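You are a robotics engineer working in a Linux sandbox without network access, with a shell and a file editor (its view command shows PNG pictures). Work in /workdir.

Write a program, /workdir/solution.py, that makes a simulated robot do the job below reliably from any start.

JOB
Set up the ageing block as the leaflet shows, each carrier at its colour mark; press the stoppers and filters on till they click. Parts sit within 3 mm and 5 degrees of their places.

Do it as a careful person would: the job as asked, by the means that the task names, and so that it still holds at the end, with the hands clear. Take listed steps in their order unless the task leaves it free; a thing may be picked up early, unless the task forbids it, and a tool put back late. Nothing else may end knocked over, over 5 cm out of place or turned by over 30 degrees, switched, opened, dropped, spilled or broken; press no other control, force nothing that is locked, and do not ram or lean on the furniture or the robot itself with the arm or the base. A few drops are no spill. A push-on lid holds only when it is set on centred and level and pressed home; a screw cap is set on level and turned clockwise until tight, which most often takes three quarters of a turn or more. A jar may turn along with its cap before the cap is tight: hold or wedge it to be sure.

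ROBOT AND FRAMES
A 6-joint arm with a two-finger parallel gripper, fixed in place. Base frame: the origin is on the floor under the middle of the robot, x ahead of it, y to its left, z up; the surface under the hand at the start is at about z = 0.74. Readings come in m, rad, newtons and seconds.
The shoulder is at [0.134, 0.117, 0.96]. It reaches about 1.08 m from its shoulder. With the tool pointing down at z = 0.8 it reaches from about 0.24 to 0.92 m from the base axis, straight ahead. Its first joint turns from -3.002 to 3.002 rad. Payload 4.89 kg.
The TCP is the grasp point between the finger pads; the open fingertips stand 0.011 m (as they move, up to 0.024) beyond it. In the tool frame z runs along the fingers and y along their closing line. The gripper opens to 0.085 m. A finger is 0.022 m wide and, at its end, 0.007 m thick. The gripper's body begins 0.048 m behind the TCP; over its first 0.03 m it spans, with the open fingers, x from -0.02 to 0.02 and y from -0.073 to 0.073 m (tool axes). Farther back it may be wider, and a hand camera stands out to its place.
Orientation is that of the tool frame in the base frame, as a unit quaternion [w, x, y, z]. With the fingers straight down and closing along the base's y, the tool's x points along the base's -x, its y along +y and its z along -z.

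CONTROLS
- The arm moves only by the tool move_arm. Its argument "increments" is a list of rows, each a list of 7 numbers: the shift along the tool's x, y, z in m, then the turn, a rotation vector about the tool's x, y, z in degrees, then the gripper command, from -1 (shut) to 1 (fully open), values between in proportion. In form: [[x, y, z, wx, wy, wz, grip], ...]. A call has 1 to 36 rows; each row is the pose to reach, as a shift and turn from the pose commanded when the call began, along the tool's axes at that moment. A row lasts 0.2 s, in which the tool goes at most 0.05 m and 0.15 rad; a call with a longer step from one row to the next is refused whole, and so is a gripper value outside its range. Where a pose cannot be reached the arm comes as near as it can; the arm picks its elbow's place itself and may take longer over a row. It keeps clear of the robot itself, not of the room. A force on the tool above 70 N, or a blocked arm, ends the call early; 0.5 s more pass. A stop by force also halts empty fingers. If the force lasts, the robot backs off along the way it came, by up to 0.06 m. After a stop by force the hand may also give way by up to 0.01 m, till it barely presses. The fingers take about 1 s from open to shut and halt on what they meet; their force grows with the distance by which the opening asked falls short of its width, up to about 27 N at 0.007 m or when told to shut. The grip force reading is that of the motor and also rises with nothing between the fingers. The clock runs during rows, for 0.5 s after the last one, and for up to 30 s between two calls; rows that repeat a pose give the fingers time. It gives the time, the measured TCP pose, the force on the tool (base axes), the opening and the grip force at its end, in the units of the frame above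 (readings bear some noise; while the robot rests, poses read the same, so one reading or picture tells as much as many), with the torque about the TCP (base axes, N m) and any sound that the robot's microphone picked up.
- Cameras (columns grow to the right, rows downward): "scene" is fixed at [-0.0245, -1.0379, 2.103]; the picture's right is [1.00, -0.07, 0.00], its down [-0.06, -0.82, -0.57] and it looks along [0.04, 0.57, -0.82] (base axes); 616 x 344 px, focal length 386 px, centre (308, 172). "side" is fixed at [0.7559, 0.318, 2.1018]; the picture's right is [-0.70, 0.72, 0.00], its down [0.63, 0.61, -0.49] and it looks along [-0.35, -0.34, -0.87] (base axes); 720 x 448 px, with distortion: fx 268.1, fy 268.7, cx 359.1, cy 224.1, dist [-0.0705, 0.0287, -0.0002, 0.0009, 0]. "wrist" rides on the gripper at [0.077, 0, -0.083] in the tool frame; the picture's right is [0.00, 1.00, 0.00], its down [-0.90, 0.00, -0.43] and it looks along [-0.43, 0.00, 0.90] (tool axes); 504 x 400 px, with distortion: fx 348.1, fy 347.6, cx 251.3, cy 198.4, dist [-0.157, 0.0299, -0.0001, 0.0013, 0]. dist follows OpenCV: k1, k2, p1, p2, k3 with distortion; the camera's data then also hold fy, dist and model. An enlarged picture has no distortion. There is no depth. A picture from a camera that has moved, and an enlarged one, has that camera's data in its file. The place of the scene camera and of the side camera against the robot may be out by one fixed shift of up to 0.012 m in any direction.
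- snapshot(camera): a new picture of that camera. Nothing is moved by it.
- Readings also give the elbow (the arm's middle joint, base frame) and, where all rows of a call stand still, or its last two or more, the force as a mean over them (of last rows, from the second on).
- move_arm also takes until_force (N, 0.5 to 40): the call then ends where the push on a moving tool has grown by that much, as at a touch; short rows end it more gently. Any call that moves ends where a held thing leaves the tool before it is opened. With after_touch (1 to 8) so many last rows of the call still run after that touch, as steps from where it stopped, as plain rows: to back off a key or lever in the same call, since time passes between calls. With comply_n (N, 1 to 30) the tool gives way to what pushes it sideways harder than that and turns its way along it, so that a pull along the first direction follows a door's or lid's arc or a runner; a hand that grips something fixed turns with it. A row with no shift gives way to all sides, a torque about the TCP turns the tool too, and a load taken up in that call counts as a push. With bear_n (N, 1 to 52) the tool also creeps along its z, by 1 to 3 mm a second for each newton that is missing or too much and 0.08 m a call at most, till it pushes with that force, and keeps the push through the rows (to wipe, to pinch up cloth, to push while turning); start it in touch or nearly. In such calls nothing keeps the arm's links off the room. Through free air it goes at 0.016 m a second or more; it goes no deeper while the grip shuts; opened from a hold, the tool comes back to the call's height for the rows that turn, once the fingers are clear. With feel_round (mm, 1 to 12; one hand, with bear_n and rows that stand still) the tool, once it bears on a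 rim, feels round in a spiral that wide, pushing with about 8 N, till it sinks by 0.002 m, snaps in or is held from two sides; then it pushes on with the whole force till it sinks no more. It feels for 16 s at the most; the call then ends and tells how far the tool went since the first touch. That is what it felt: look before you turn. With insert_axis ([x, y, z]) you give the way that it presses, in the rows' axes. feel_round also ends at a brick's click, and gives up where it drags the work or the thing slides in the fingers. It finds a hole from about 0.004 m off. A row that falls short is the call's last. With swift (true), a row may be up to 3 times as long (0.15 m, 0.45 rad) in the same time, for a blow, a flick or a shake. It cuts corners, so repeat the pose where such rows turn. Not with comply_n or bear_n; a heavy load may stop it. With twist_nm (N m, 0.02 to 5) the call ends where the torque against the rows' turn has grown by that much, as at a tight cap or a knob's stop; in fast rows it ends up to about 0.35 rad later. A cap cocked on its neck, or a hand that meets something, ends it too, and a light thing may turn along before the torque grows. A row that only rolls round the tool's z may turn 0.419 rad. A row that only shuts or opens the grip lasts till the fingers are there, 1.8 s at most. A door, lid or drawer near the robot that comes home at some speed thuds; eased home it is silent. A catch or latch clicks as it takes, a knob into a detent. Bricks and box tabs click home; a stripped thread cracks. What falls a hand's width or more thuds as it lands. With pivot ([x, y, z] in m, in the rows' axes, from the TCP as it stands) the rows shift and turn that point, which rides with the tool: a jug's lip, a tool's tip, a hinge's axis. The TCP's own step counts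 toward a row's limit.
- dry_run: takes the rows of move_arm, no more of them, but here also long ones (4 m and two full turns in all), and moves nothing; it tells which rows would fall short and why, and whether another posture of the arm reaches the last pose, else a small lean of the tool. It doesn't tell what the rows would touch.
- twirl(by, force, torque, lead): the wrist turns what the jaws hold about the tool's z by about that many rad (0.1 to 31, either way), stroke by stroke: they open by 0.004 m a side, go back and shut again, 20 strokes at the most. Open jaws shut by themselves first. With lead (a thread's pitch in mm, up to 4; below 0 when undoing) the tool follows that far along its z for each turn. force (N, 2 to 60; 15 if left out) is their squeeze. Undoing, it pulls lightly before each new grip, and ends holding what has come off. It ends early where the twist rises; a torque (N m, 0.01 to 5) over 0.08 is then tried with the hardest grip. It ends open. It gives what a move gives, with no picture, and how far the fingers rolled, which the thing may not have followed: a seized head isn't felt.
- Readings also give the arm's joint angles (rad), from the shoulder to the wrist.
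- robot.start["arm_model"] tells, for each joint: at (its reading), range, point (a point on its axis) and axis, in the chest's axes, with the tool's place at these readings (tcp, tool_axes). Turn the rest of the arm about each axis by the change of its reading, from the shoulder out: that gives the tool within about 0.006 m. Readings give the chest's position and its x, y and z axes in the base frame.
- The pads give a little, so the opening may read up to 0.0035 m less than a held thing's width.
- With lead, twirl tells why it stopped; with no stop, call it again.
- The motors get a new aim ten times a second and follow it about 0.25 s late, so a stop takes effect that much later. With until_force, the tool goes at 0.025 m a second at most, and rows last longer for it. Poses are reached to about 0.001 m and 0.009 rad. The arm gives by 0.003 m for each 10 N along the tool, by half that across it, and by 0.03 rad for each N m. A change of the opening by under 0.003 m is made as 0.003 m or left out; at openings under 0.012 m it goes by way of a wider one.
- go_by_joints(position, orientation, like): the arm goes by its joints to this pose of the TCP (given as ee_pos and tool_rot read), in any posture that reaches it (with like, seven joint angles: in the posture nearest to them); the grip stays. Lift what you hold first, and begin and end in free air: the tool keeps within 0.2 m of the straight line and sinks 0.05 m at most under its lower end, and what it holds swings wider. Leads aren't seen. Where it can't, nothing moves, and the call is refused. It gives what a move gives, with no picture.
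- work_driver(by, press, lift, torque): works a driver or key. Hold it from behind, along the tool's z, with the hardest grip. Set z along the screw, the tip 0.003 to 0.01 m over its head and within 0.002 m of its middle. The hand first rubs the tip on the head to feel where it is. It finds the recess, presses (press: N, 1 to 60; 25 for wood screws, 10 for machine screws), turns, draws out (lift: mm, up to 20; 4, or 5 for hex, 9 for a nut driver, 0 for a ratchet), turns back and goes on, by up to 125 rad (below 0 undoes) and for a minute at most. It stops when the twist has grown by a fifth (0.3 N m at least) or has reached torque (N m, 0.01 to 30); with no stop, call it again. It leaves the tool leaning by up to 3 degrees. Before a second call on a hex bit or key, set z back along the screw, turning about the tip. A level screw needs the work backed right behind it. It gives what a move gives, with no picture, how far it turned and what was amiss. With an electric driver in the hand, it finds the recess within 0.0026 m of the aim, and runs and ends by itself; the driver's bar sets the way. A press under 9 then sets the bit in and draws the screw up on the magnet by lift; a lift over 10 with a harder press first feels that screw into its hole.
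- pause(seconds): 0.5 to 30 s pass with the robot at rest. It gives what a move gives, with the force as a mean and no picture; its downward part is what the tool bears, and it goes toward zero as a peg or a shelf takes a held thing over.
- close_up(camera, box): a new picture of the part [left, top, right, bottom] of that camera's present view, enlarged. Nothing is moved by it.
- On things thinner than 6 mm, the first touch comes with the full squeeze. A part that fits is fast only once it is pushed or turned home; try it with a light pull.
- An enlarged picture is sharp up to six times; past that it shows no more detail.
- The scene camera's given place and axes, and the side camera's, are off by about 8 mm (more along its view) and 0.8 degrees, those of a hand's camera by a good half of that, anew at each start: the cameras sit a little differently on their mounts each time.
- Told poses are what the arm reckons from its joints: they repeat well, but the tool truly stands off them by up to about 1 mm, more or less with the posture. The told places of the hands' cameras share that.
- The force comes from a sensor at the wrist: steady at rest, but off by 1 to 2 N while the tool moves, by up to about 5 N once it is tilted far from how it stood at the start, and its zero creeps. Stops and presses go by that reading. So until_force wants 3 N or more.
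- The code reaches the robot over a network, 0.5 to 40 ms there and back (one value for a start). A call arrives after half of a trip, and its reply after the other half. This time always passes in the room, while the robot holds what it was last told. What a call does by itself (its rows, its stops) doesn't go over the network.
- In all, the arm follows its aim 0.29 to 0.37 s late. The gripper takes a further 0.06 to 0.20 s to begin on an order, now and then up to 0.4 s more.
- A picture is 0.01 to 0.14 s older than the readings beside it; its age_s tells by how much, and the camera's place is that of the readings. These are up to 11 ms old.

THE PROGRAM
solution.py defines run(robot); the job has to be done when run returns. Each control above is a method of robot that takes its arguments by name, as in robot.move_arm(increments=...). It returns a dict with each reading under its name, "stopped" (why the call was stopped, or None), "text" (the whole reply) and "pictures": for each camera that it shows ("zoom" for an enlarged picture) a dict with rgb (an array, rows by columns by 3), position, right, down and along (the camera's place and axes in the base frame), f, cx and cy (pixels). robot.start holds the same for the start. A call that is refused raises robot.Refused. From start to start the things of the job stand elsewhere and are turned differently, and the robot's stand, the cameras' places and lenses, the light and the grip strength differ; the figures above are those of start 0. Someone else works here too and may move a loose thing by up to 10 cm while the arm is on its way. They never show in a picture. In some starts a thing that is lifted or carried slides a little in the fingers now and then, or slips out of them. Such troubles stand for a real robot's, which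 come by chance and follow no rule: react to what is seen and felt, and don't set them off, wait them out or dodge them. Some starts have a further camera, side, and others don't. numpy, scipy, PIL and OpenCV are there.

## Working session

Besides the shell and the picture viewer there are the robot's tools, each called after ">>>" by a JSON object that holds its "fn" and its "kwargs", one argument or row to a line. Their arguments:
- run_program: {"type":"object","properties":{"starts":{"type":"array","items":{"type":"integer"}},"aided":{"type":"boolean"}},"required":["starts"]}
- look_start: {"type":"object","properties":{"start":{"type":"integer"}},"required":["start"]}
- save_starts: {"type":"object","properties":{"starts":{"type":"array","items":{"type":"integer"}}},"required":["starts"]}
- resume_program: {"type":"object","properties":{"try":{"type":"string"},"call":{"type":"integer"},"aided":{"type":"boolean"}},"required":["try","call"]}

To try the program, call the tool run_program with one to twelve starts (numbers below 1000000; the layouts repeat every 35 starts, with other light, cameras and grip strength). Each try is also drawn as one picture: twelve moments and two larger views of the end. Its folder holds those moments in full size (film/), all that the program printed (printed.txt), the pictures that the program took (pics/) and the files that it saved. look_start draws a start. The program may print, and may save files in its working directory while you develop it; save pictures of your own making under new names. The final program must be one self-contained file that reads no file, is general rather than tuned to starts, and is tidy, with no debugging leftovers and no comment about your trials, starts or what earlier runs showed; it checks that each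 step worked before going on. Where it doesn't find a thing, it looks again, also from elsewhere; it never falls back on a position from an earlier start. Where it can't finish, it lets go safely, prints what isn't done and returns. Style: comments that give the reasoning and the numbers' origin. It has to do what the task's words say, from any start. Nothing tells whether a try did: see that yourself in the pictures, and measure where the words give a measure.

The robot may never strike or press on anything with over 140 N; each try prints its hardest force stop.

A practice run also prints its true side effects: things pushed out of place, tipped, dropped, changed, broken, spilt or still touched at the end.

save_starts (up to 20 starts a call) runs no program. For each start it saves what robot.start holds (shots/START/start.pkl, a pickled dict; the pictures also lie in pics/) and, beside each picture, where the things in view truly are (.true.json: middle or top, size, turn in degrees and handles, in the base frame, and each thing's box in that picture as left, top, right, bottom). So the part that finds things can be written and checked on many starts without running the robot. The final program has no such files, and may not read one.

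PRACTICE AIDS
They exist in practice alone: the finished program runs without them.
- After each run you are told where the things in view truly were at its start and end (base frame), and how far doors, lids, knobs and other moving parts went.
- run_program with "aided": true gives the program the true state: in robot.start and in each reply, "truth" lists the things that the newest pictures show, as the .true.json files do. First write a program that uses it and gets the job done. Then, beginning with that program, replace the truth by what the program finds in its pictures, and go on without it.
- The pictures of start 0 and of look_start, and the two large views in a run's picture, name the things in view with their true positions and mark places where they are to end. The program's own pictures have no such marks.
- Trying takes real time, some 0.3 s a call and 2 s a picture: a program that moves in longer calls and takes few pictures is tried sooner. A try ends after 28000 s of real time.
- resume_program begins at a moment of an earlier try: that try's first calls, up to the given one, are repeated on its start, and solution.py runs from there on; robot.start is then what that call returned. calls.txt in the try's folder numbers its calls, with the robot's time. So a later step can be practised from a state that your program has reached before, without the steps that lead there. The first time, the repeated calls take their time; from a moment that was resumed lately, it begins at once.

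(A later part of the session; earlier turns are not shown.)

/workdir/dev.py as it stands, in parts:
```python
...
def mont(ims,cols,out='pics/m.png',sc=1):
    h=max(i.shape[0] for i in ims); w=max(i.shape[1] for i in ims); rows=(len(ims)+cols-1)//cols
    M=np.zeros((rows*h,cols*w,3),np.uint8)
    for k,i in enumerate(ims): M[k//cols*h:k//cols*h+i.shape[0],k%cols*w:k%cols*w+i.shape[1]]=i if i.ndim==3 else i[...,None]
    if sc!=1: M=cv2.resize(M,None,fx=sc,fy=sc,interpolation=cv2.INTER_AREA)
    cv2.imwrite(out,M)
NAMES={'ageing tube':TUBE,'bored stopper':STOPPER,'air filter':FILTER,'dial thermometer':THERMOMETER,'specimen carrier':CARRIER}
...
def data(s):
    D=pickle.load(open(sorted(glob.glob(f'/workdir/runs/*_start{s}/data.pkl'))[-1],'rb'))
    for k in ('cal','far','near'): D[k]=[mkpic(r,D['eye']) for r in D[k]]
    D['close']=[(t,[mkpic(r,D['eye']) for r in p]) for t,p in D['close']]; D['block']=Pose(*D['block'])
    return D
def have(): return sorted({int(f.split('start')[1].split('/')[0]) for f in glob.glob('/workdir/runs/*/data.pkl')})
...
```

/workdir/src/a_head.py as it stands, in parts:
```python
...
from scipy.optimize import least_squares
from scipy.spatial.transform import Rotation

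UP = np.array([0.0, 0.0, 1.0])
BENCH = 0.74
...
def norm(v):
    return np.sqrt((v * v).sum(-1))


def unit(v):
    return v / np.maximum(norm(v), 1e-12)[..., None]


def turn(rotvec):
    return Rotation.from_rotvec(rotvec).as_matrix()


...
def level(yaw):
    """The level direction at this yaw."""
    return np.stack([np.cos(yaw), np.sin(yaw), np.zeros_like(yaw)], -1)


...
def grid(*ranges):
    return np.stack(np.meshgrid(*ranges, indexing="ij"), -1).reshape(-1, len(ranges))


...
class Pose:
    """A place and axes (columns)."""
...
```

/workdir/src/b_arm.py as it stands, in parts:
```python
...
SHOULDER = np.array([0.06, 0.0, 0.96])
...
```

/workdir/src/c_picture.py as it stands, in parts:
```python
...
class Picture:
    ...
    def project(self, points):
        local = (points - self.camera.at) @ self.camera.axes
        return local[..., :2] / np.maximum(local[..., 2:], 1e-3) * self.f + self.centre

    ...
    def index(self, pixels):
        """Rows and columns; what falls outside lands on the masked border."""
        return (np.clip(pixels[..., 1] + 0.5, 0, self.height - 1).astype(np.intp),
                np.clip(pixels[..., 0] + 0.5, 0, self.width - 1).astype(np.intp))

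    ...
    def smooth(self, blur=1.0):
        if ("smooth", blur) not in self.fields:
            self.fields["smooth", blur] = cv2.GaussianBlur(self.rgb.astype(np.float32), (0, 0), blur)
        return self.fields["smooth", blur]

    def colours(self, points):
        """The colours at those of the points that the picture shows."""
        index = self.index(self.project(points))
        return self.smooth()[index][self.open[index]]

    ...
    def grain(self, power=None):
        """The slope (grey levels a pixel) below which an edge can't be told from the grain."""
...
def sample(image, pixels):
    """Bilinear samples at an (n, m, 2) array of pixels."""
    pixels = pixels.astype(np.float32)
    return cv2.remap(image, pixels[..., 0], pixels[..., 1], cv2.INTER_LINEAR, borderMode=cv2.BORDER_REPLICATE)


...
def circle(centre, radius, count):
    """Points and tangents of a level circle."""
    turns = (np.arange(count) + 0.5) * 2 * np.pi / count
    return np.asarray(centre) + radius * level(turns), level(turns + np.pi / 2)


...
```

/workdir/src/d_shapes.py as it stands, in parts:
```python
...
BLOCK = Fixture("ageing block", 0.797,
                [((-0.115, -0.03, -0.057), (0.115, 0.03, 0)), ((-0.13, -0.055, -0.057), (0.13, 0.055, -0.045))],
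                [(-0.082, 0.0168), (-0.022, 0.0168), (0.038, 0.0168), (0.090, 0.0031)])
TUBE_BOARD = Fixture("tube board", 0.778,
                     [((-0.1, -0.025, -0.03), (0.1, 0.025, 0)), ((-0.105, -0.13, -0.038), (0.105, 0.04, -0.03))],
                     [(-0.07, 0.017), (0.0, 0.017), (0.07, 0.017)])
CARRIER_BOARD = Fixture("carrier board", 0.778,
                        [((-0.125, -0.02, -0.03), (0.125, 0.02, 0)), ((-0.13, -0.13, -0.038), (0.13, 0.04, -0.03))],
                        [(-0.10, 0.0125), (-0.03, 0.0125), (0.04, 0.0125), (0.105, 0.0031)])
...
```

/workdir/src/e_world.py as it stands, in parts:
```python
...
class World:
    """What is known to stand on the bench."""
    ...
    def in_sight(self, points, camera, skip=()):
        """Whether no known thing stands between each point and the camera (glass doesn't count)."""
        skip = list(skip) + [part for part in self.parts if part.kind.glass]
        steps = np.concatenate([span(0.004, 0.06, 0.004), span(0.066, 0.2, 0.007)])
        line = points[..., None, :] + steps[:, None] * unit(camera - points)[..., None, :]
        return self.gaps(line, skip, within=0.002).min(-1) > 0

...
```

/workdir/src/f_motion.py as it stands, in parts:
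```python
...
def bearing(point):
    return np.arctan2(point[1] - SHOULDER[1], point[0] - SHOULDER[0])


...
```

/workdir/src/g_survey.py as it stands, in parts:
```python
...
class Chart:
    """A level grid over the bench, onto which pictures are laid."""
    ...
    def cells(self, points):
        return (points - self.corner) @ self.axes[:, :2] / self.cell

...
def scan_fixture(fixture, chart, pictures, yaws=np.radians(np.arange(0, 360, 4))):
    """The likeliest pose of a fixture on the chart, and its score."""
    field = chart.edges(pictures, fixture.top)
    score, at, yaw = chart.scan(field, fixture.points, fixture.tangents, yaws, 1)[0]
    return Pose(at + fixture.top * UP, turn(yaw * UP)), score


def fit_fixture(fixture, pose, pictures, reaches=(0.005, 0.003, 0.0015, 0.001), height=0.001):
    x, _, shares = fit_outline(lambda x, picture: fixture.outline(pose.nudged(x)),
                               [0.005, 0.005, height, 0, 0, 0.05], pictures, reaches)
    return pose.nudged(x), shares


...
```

View /workdir/pics/m.png

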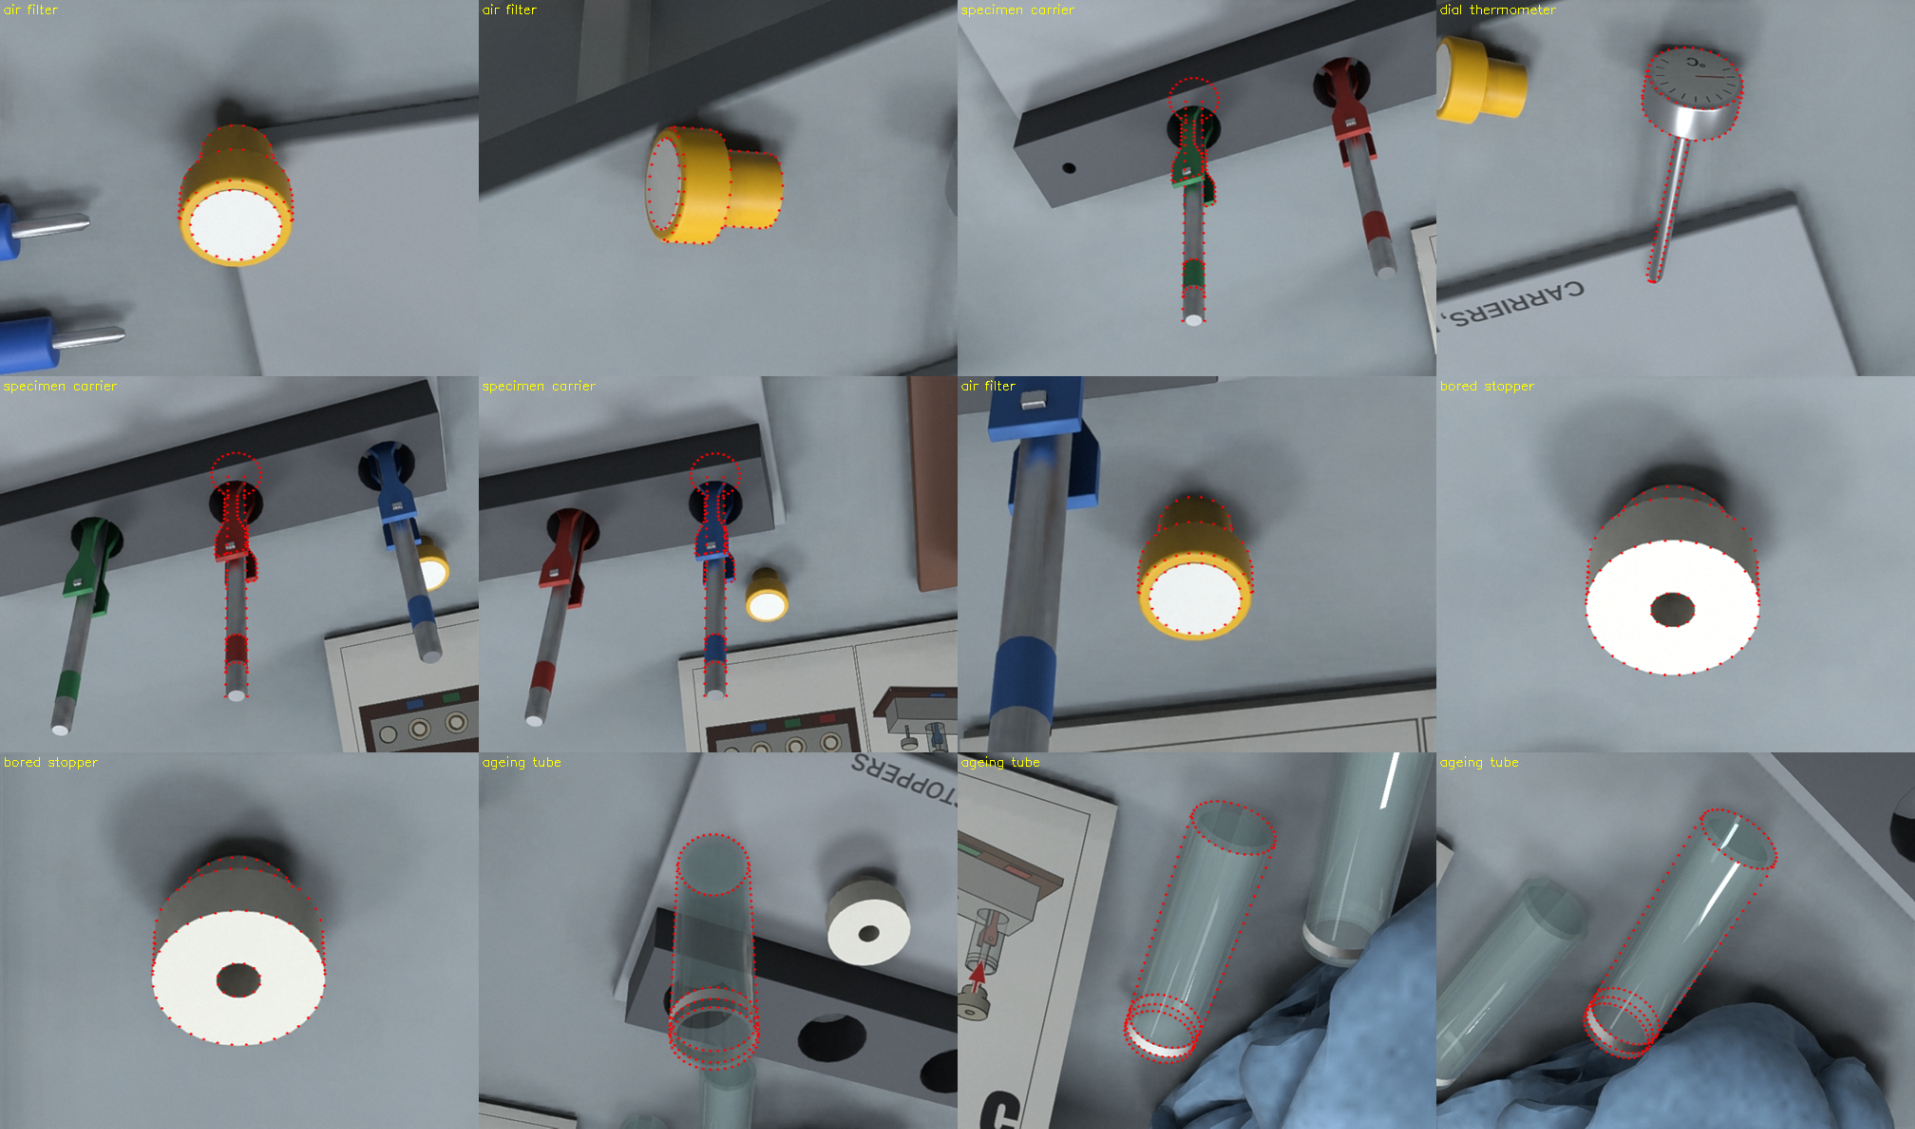

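```bash
cd /workdir && cat > src/h_clutter.py <<'E'


# ---------------------------------------------------------------- what else is in the way

def stereo_points(left, right, nearest=0.13):
    """Points on surfaces with a pattern or an edge that both pictures show."""
    base = right.camera.at - left.camera.at
    along = left.camera.axis + right.camera.axis
    x = unit(base)
    z = unit(along - (along @ x) * x)
    axes = np.column_stack([x, np.cross(z, x), z])
    # Both pictures are laid onto one plane parallel to the line between them, at 0.7 of their size.
    f, size = 0.7 * left.f, np.array([440, 340])
    rays = (np.dstack([np.indices(size[::-1])[::-1].transpose(1, 2, 0) - size / 2, np.full(size[::-1], f)])
            @ axes.T / f)
    count = 16 * int(f * norm(base) / nearest / 16 + 1)
    images, masks = [], []
    for picture in (left, right):
        pixels = picture.project(picture.camera.at + rays)
        masks.append(picture.open[picture.index(pixels)])
        image = sample(picture.smooth(0.8), pixels).astype(np.uint8)
        images.append(cv2.copyMakeBorder(image, 0, 0, count, count, cv2.BORDER_REPLICATE))
    matcher = cv2.StereoSGBM_create(0, count, 5, P1=300, P2=2400, uniquenessRatio=15, preFilterCap=31,
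                                    speckleWindowSize=60, speckleRange=1, mode=cv2.STEREO_SGBM_MODE_HH4)
    forth = matcher.compute(*images)[:, count:-count] / 16
    back = matcher.compute(*[np.ascontiguousarray(image[:, ::-1]) for image in images[::-1]])[:, ::-1][:, count:-count] / 16
    rows, columns = np.indices(forth.shape)
    match = np.clip(np.round(columns - forth).astype(int), 0, size[0] - 1)
    first = images[0][:, count:-count].astype(np.float32)
    second = sample(images[1][:, count:-count].astype(np.float32), np.dstack([columns - forth, rows]))
    # A match counts where the pattern across the picture is above the grain and alike in both.
    a, b = (cv2.Sobel(image, -1, 1, 0) / 8 for image in (first, second))
    mean = lambda v: cv2.blur(v.sum(-1), (7, 7))
    alike = 2 * mean(a * b) / (mean(a * a) + mean(b * b) + 0.1 * left.grain() ** 2)
    whole = cv2.erode((masks[0] & masks[1][rows, match]).astype(np.uint8), np.ones((7, 7))) > 0
    good = whole & (forth > 8) & (np.abs(back[rows, match] - forth) < 1) & (alike > 0.7)
    return left.camera.at + rays[good] * (f * norm(base) / forth[good])[:, None]


def map_clutter(rows):
    """Points above the bench, from neighbouring pictures in each row; lone ones are dropped."""
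    points = np.vstack([stereo_points(a, b) for row in rows for a, b in zip(row, row[1:])])
    points = points[(points[:, 2] > BENCH + 0.016) & (norm(points[:, :2]) < 1.35)]
    return points[cKDTree(points).query_ball_point(points, 0.012, return_length=True) > 25]
E
sed -i 's/^from scipy.spatial.transform import Rotation/from scipy.spatial import cKDTree\nfrom scipy.spatial.transform import Rotation/' src/a_head.py
cat >> dev.py <<'E'
def topview(points,mid,truth=()):
    ch=Chart(SHOULDER+0.72*level(mid),mid,(1.0,1.5),0.003)
    im=np.zeros(ch.shape+(3,),np.uint8)
    p=points[np.argsort(points[:,2])]; c=np.round(ch.cells(p)).astype(int); ok=((c>=0)&(c<ch.shape)).all(1)
    col=cv2.applyColorMap(np.clip((p[ok,2]-0.74)/0.3*255,0,255).astype(np.uint8)[:,None],cv2.COLORMAP_TURBO)[:,0]
    im[c[ok,0],c[ok,1]]=col
    for t in truth:
        if t['name'] in NAMES: cv2.circle(im,tuple(np.round(ch.cells(np.array(t['centre']))).astype(int)[::-1].tolist()),7,(255,255,255),1)
    return np.ascontiguousarray(im[::-1,::-1])
E
cat > t.py <<'E'
from dev import *
ims=[]
for s in (0,3,7,8,12,16,19,22,25,27,30,34):
    D=data(s); t=time.time()
    P=map_clutter([D['far'],D['near']])
    print(s,len(P),time.time()-t)
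    im=topview(P,bearing(D['block'].at),D['truth']); cv2.putText(im,str(s),(3,14),0,0.5,(0,255,255),1); ims.append(im)
mont(ims,3)
E
python3 t.py
```

```text
0 121988 5.203245639801025
3 131904 5.960917949676514
7 123724 6.092203378677368
8 124629 5.202066659927368
12 106185 4.874523878097534
16 145915 5.128091096878052
19 115911 4.84818696975708
22 113352 4.934677600860596
25 107386 5.052710771560669
27 91123 5.177910804748535
30 120619 5.44442081451416
34 106279 5.238872051239014
```

View /workdir/pics/m.png

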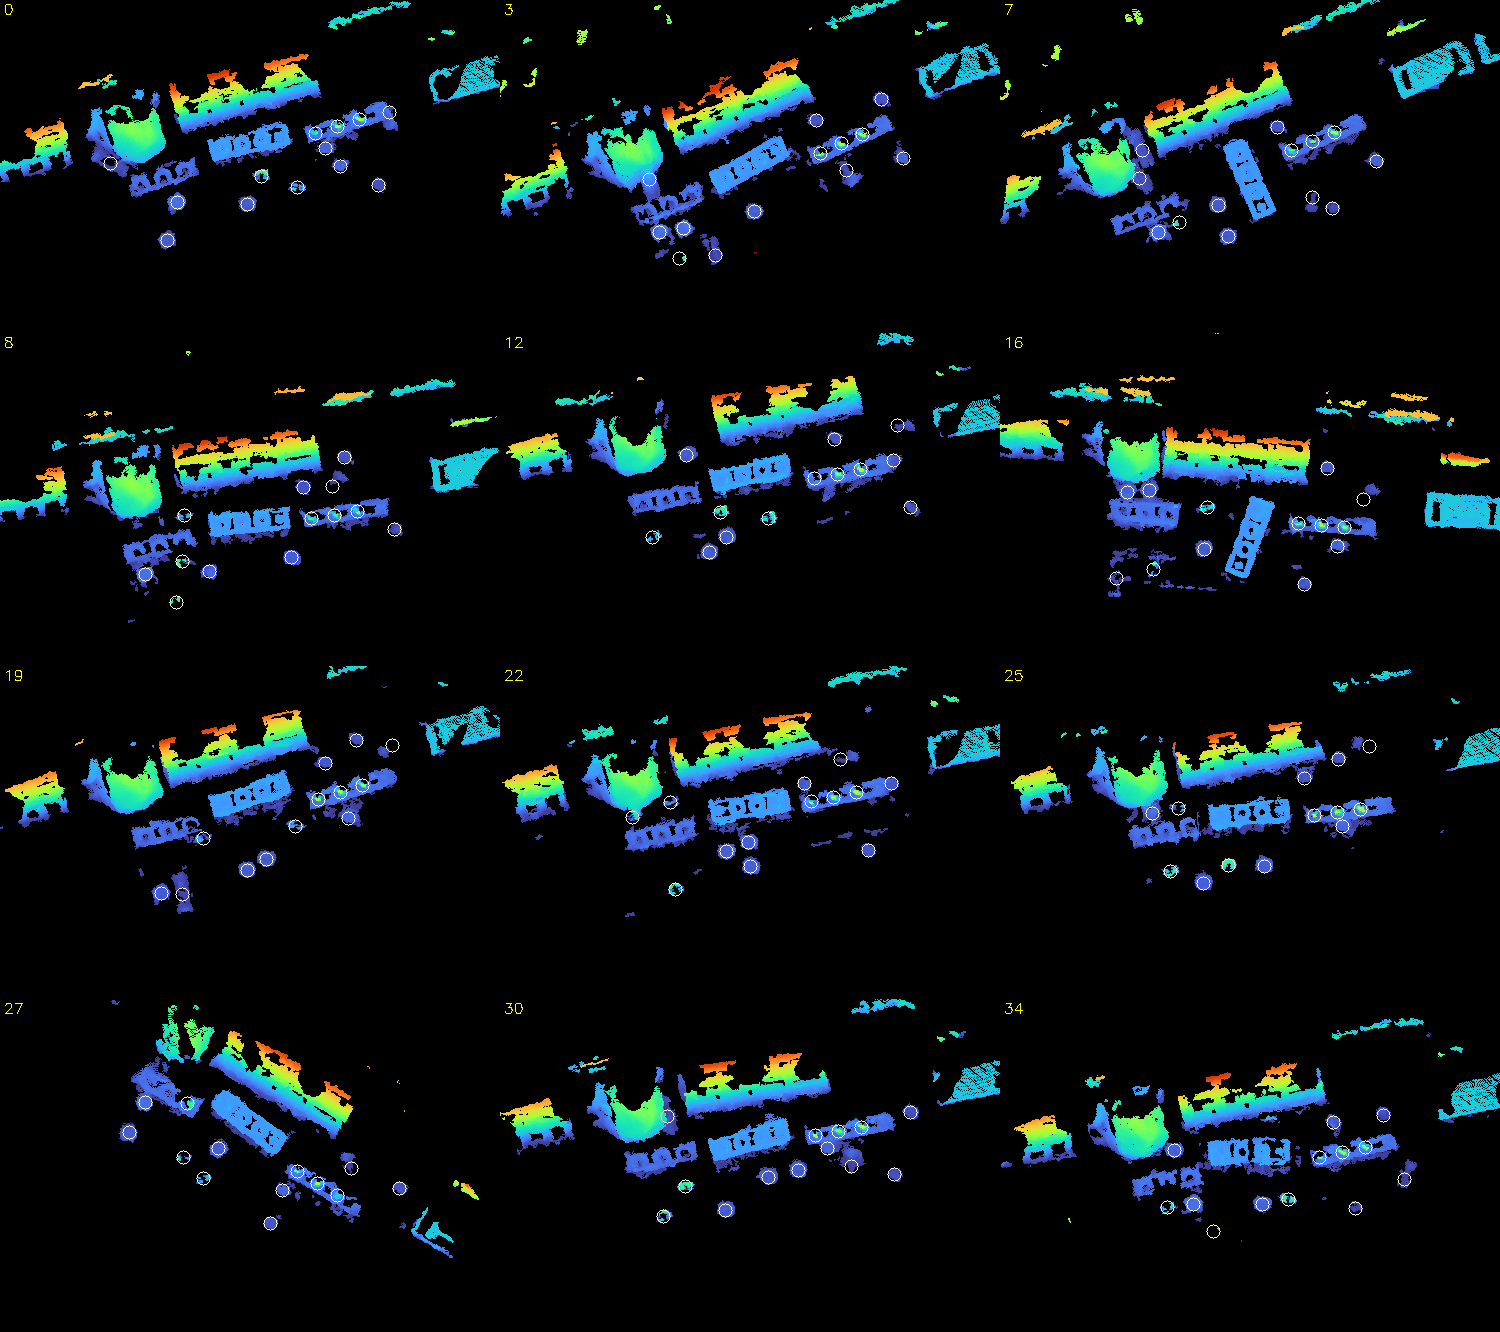

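```bash
cd /workdir && cat > t.py <<'E'
from dev import *
for s in have():
    D=data(s); t0=time.time(); P=D['far']+D['near']; mid=bearing(D['block'].at)
    ch=Chart(SHOULDER+0.72*level(mid),mid,(0.8,1.28),0.0025)
    out=[]
    for fx in (TUBE_BOARD,CARRIER_BOARD):
        pose,sc=scan_fixture(fx,ch,P,np.radians(np.arange(0,360 if fx is CARRIER_BOARD else 180,3)))
        pose,sh=fit_fixture(fx,pose,P)
        t=[t for t in D['truth'] if t['name']==fx.name][0]
        yaw=np.degrees(np.arctan2(pose.axes[1,0],pose.axes[0,0]))
        c=Pose(t['centre'],turn(np.radians(t['yaw'])*UP))([0,.045,0])
        out.append(f"{sc:.2f} {np.round((pose.at-c)[:2]*1000,1)} {(yaw-t['yaw']+90)%360-90:.1f} {sh.max():.2f}")
    B=D['block']; cols=[]
    for x in (-.082,-.022,.038):
        pts=B(grid((x-.008,x,x+.008),(-.046,-.040),(-.045,)))
        w=World(); w.fixtures[BLOCK]=B
        c=[p.colours(pts[w.in_sight(pts+.001*UP,p.camera.at)]) for p in D['cal']+P]
        c=np.vstack(c); cols.append((len(c),np.median(c,0).astype(int).tolist()))
    print(s,out,cols,round(time.time()-t0))
E
python3 t.py
```

```text
0 ['0.67 [-0.6  0.4] 179.9 0.87', '0.61 [-0.3  0.3] 0.4 0.92'] [(90, [143, 62, 59]), (98, [69, 116, 85]), (90, [68, 98, 139])] 2
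1 ['0.72 [0.1 0.3] 180.0 0.79', '0.65 [0.5 1.1] 0.0 0.82'] [(86, [112, 49, 42]), (88, [52, 91, 60]), (90, [55, 79, 111])] 2
2 ['0.74 [ 0.6 -1.3] 180.0 0.96', '0.61 [ 0.8 -0.4] 0.2 0.92'] [(16, [93, 39, 33]), (17, [43, 72, 47]), (18, [46, 62, 89])] 2
3 ['0.70 [-1.7  1.5] 180.0 0.76', '0.60 [-0.3  2.1] 0.2 0.83'] [(63, [143, 57, 49]), (72, [68, 111, 73]), (78, [68, 91, 130])] 2
4 ['0.71 [0.1 0.5] 180.0 0.95', '0.67 [-0.3  0. ] -0.1 0.97'] [(85, [131, 62, 60]), (73, [59, 116, 83]), (66, [60, 95, 152])] 2
5 ['0.64 [-1.4  0.8] 180.4 0.70', '0.59 [-0.7  2.1] 0.2 0.81'] [(66, [120, 50, 45]), (72, [57, 98, 69]), (69, [58, 85, 129])] 2
6 ['0.69 [-0.5 -1.2] 179.9 0.78', '0.58 [-0.7 -0.1] 0.4 0.85'] [(63, [130, 56, 55]), (60, [62, 108, 80]), (58, [63, 86, 131])] 2
7 ['0.73 [-0.3  1.4] 179.7 0.93', '0.64 [-0.8  0.7] -0.0 0.97'] [(75, [135, 61, 58]), (58, [64, 117, 85]), (57, [66, 98, 154])] 1
8 ['0.73 [-1.2  0.8] 179.7 0.85', '0.61 [-0.2  1.6] 0.0 0.93'] [(66, [125, 52, 46]), (72, [62, 105, 71]), (66, [61, 85, 127])] 1
9 ['0.63 [-1.5 -1.8] 179.9 0.97', '0.62 [-1.1 -1.4] -0.1 0.97'] [(90, [115, 53, 48]), (97, [57, 98, 68]), (90, [58, 82, 123])] 2
10 ['0.62 [0.8 1.5] 180.5 0.82', '0.56 [0.5 2.1] -0.0 0.96'] [(75, [149, 63, 53]), (75, [73, 121, 78]), (60, [74, 102, 141])] 2
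11 ['0.75 [-1.8 -0.7] 179.9 0.90', '0.66 [-2.3 -0.9] -0.2 0.87'] [(77, [117, 51, 49]), (90, [55, 99, 72]), (90, [58, 83, 131])] 1
12 ['0.73 [ 1.  -1.6] 179.9 0.92', '0.61 [ 0.9 -1.1] -0.3 0.92'] [(90, [145, 66, 60]), (97, [75, 131, 92]), (90, [74, 107, 160])] 1
13 ['0.68 [0.8 0.7] 179.5 0.88', '0.56 [ 0.5 -0.2] -0.2 0.86'] [(36, [121, 60, 56]), (36, [56, 102, 73]), (23, [48, 72, 108])] 1
14 ['0.79 [-0.1 -0.8] 180.0 0.89', '0.64 [-0.5 -0.2] -0.1 0.88'] [(86, [129, 56, 48]), (88, [62, 105, 68]), (90, [66, 91, 129])] 1
15 ['0.65 [-0.   0.5] 180.0 0.91', '0.55 [-0.2  0.6] -0.0 0.91'] [(66, [110, 44, 42]), (72, [50, 88, 61]), (68, [51, 73, 114])] 1
16 ['0.69 [0.9 0.9] 180.1 0.88', '0.69 [1.  1.4] 0.0 0.85'] [(45, [164, 69, 60]), (39, [83, 129, 85]), (39, [79, 103, 146])] 1
17 ['0.71 [ 1.  -0.2] 180.0 0.88', '0.63 [ 1.5 -0.4] -0.0 0.89'] [(78, [131, 53, 45]), (88, [63, 105, 68]), (90, [65, 89, 128])] 1
18 ['0.77 [-0.2  0.7] 180.0 0.89', '0.70 [0.1 0.4] -0.1 0.94'] [(83, [122, 52, 46]), (90, [58, 98, 66]), (90, [62, 87, 128])] 2
19 ['0.66 [0.9 0.1] 179.8 0.95', '0.58 [0.9 0.1] -0.5 0.90'] [(90, [127, 54, 47]), (92, [60, 104, 70]), (84, [61, 87, 130])] 2
20 ['0.72 [-1.3  0.2] 180.1 0.87', '0.63 [-1.2  0.7] 0.1 0.96'] [(69, [135, 62, 56]), (75, [64, 117, 78]), (54, [62, 93, 137])] 2
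21 ['0.66 [-0.6  0.7] 180.0 0.89', '0.64 [-1.2  1.1] -0.0 0.88'] [(90, [160, 66, 56]), (89, [75, 118, 82]), (87, [71, 96, 137])] 1
22 ['0.75 [-1.3 -0.8] 179.9 0.87', '0.63 [-2.  -0.5] -0.1 0.90'] [(15, [145, 60, 55]), (15, [63, 103, 72]), (15, [71, 95, 141])] 1
23 ['0.72 [-1.  -1.4] 180.3 0.80', '0.63 [-1.3 -1.5] -0.4 0.76'] [(66, [141, 60, 52]), (68, [65, 116, 77]), (70, [65, 97, 141])] 1
24 ['0.54 [ 1.2 -1.8] 179.4 0.80', '0.56 [ 0.2 -2.5] -0.2 0.84'] [(66, [113, 49, 47]), (68, [50, 90, 65]), (83, [53, 78, 121])] 2
25 ['0.69 [ 1.2 -0.2] 180.0 0.89', '0.60 [ 1.2 -0.8] -0.4 0.90'] [(90, [114, 46, 41]), (101, [50, 91, 61]), (90, [51, 74, 113])] 1
26 ['0.68 [-0.6 -1.4] 179.8 0.94', '0.59 [-1.3 -2.2] -0.6 0.99'] [(66, [121, 51, 45]), (72, [56, 103, 68]), (66, [56, 82, 123])] 2
27 ['0.73 [ 0.4 -1.7] 180.1 0.85', '0.69 [-0.6 -1.3] 0.0 0.89'] [(79, [128, 54, 47]), (81, [59, 103, 68]), (90, [61, 88, 129])] 2
28 ['0.74 [-0.1  0. ] 180.0 0.84', '0.66 [0.4 0.9] 0.1 0.87'] [(87, [112, 52, 46]), (94, [58, 102, 68]), (87, [59, 86, 128])] 2
29 ['0.71 [0.4 0.1] 180.0 0.91', '0.62 [-0.   0.5] -0.1 0.92'] [(81, [109, 44, 38]), (89, [50, 90, 60]), (87, [50, 74, 113])] 2
30 ['0.75 [-0.3 -1.1] 179.7 0.91', '0.69 [-0.2 -1.4] -0.1 0.85'] [(90, [122, 49, 44]), (101, [57, 94, 63]), (90, [57, 78, 115])] 2
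31 ['0.69 [-0.2 -1.8] 180.0 0.80', '0.62 [-0.9 -2. ] -0.3 0.88'] [(75, [157, 68, 62]), (54, [76, 127, 86]), (60, [77, 105, 151])] 1
32 ['0.73 [ 0.2 -1.6] 179.8 0.84', '0.66 [-0.5 -1.5] -0.1 0.81'] [(71, [150, 71, 68]), (72, [72, 129, 93]), (59, [71, 106, 159])] 1
33 ['0.67 [ 0.7 -0.4] 179.9 0.93', '0.52 [-0.9 -0. ] 0.1 0.86'] [(90, [137, 54, 50]), (90, [64, 110, 78]), (95, [64, 90, 139])] 2
34 ['0.67 [ 0.7 -1. ] 180.0 0.79', '0.57 [ 1.1 -0.5] -0.2 0.86'] [(90, [128, 53, 47]), (86, [58, 104, 70]), (89, [60, 87, 128])] 2
```

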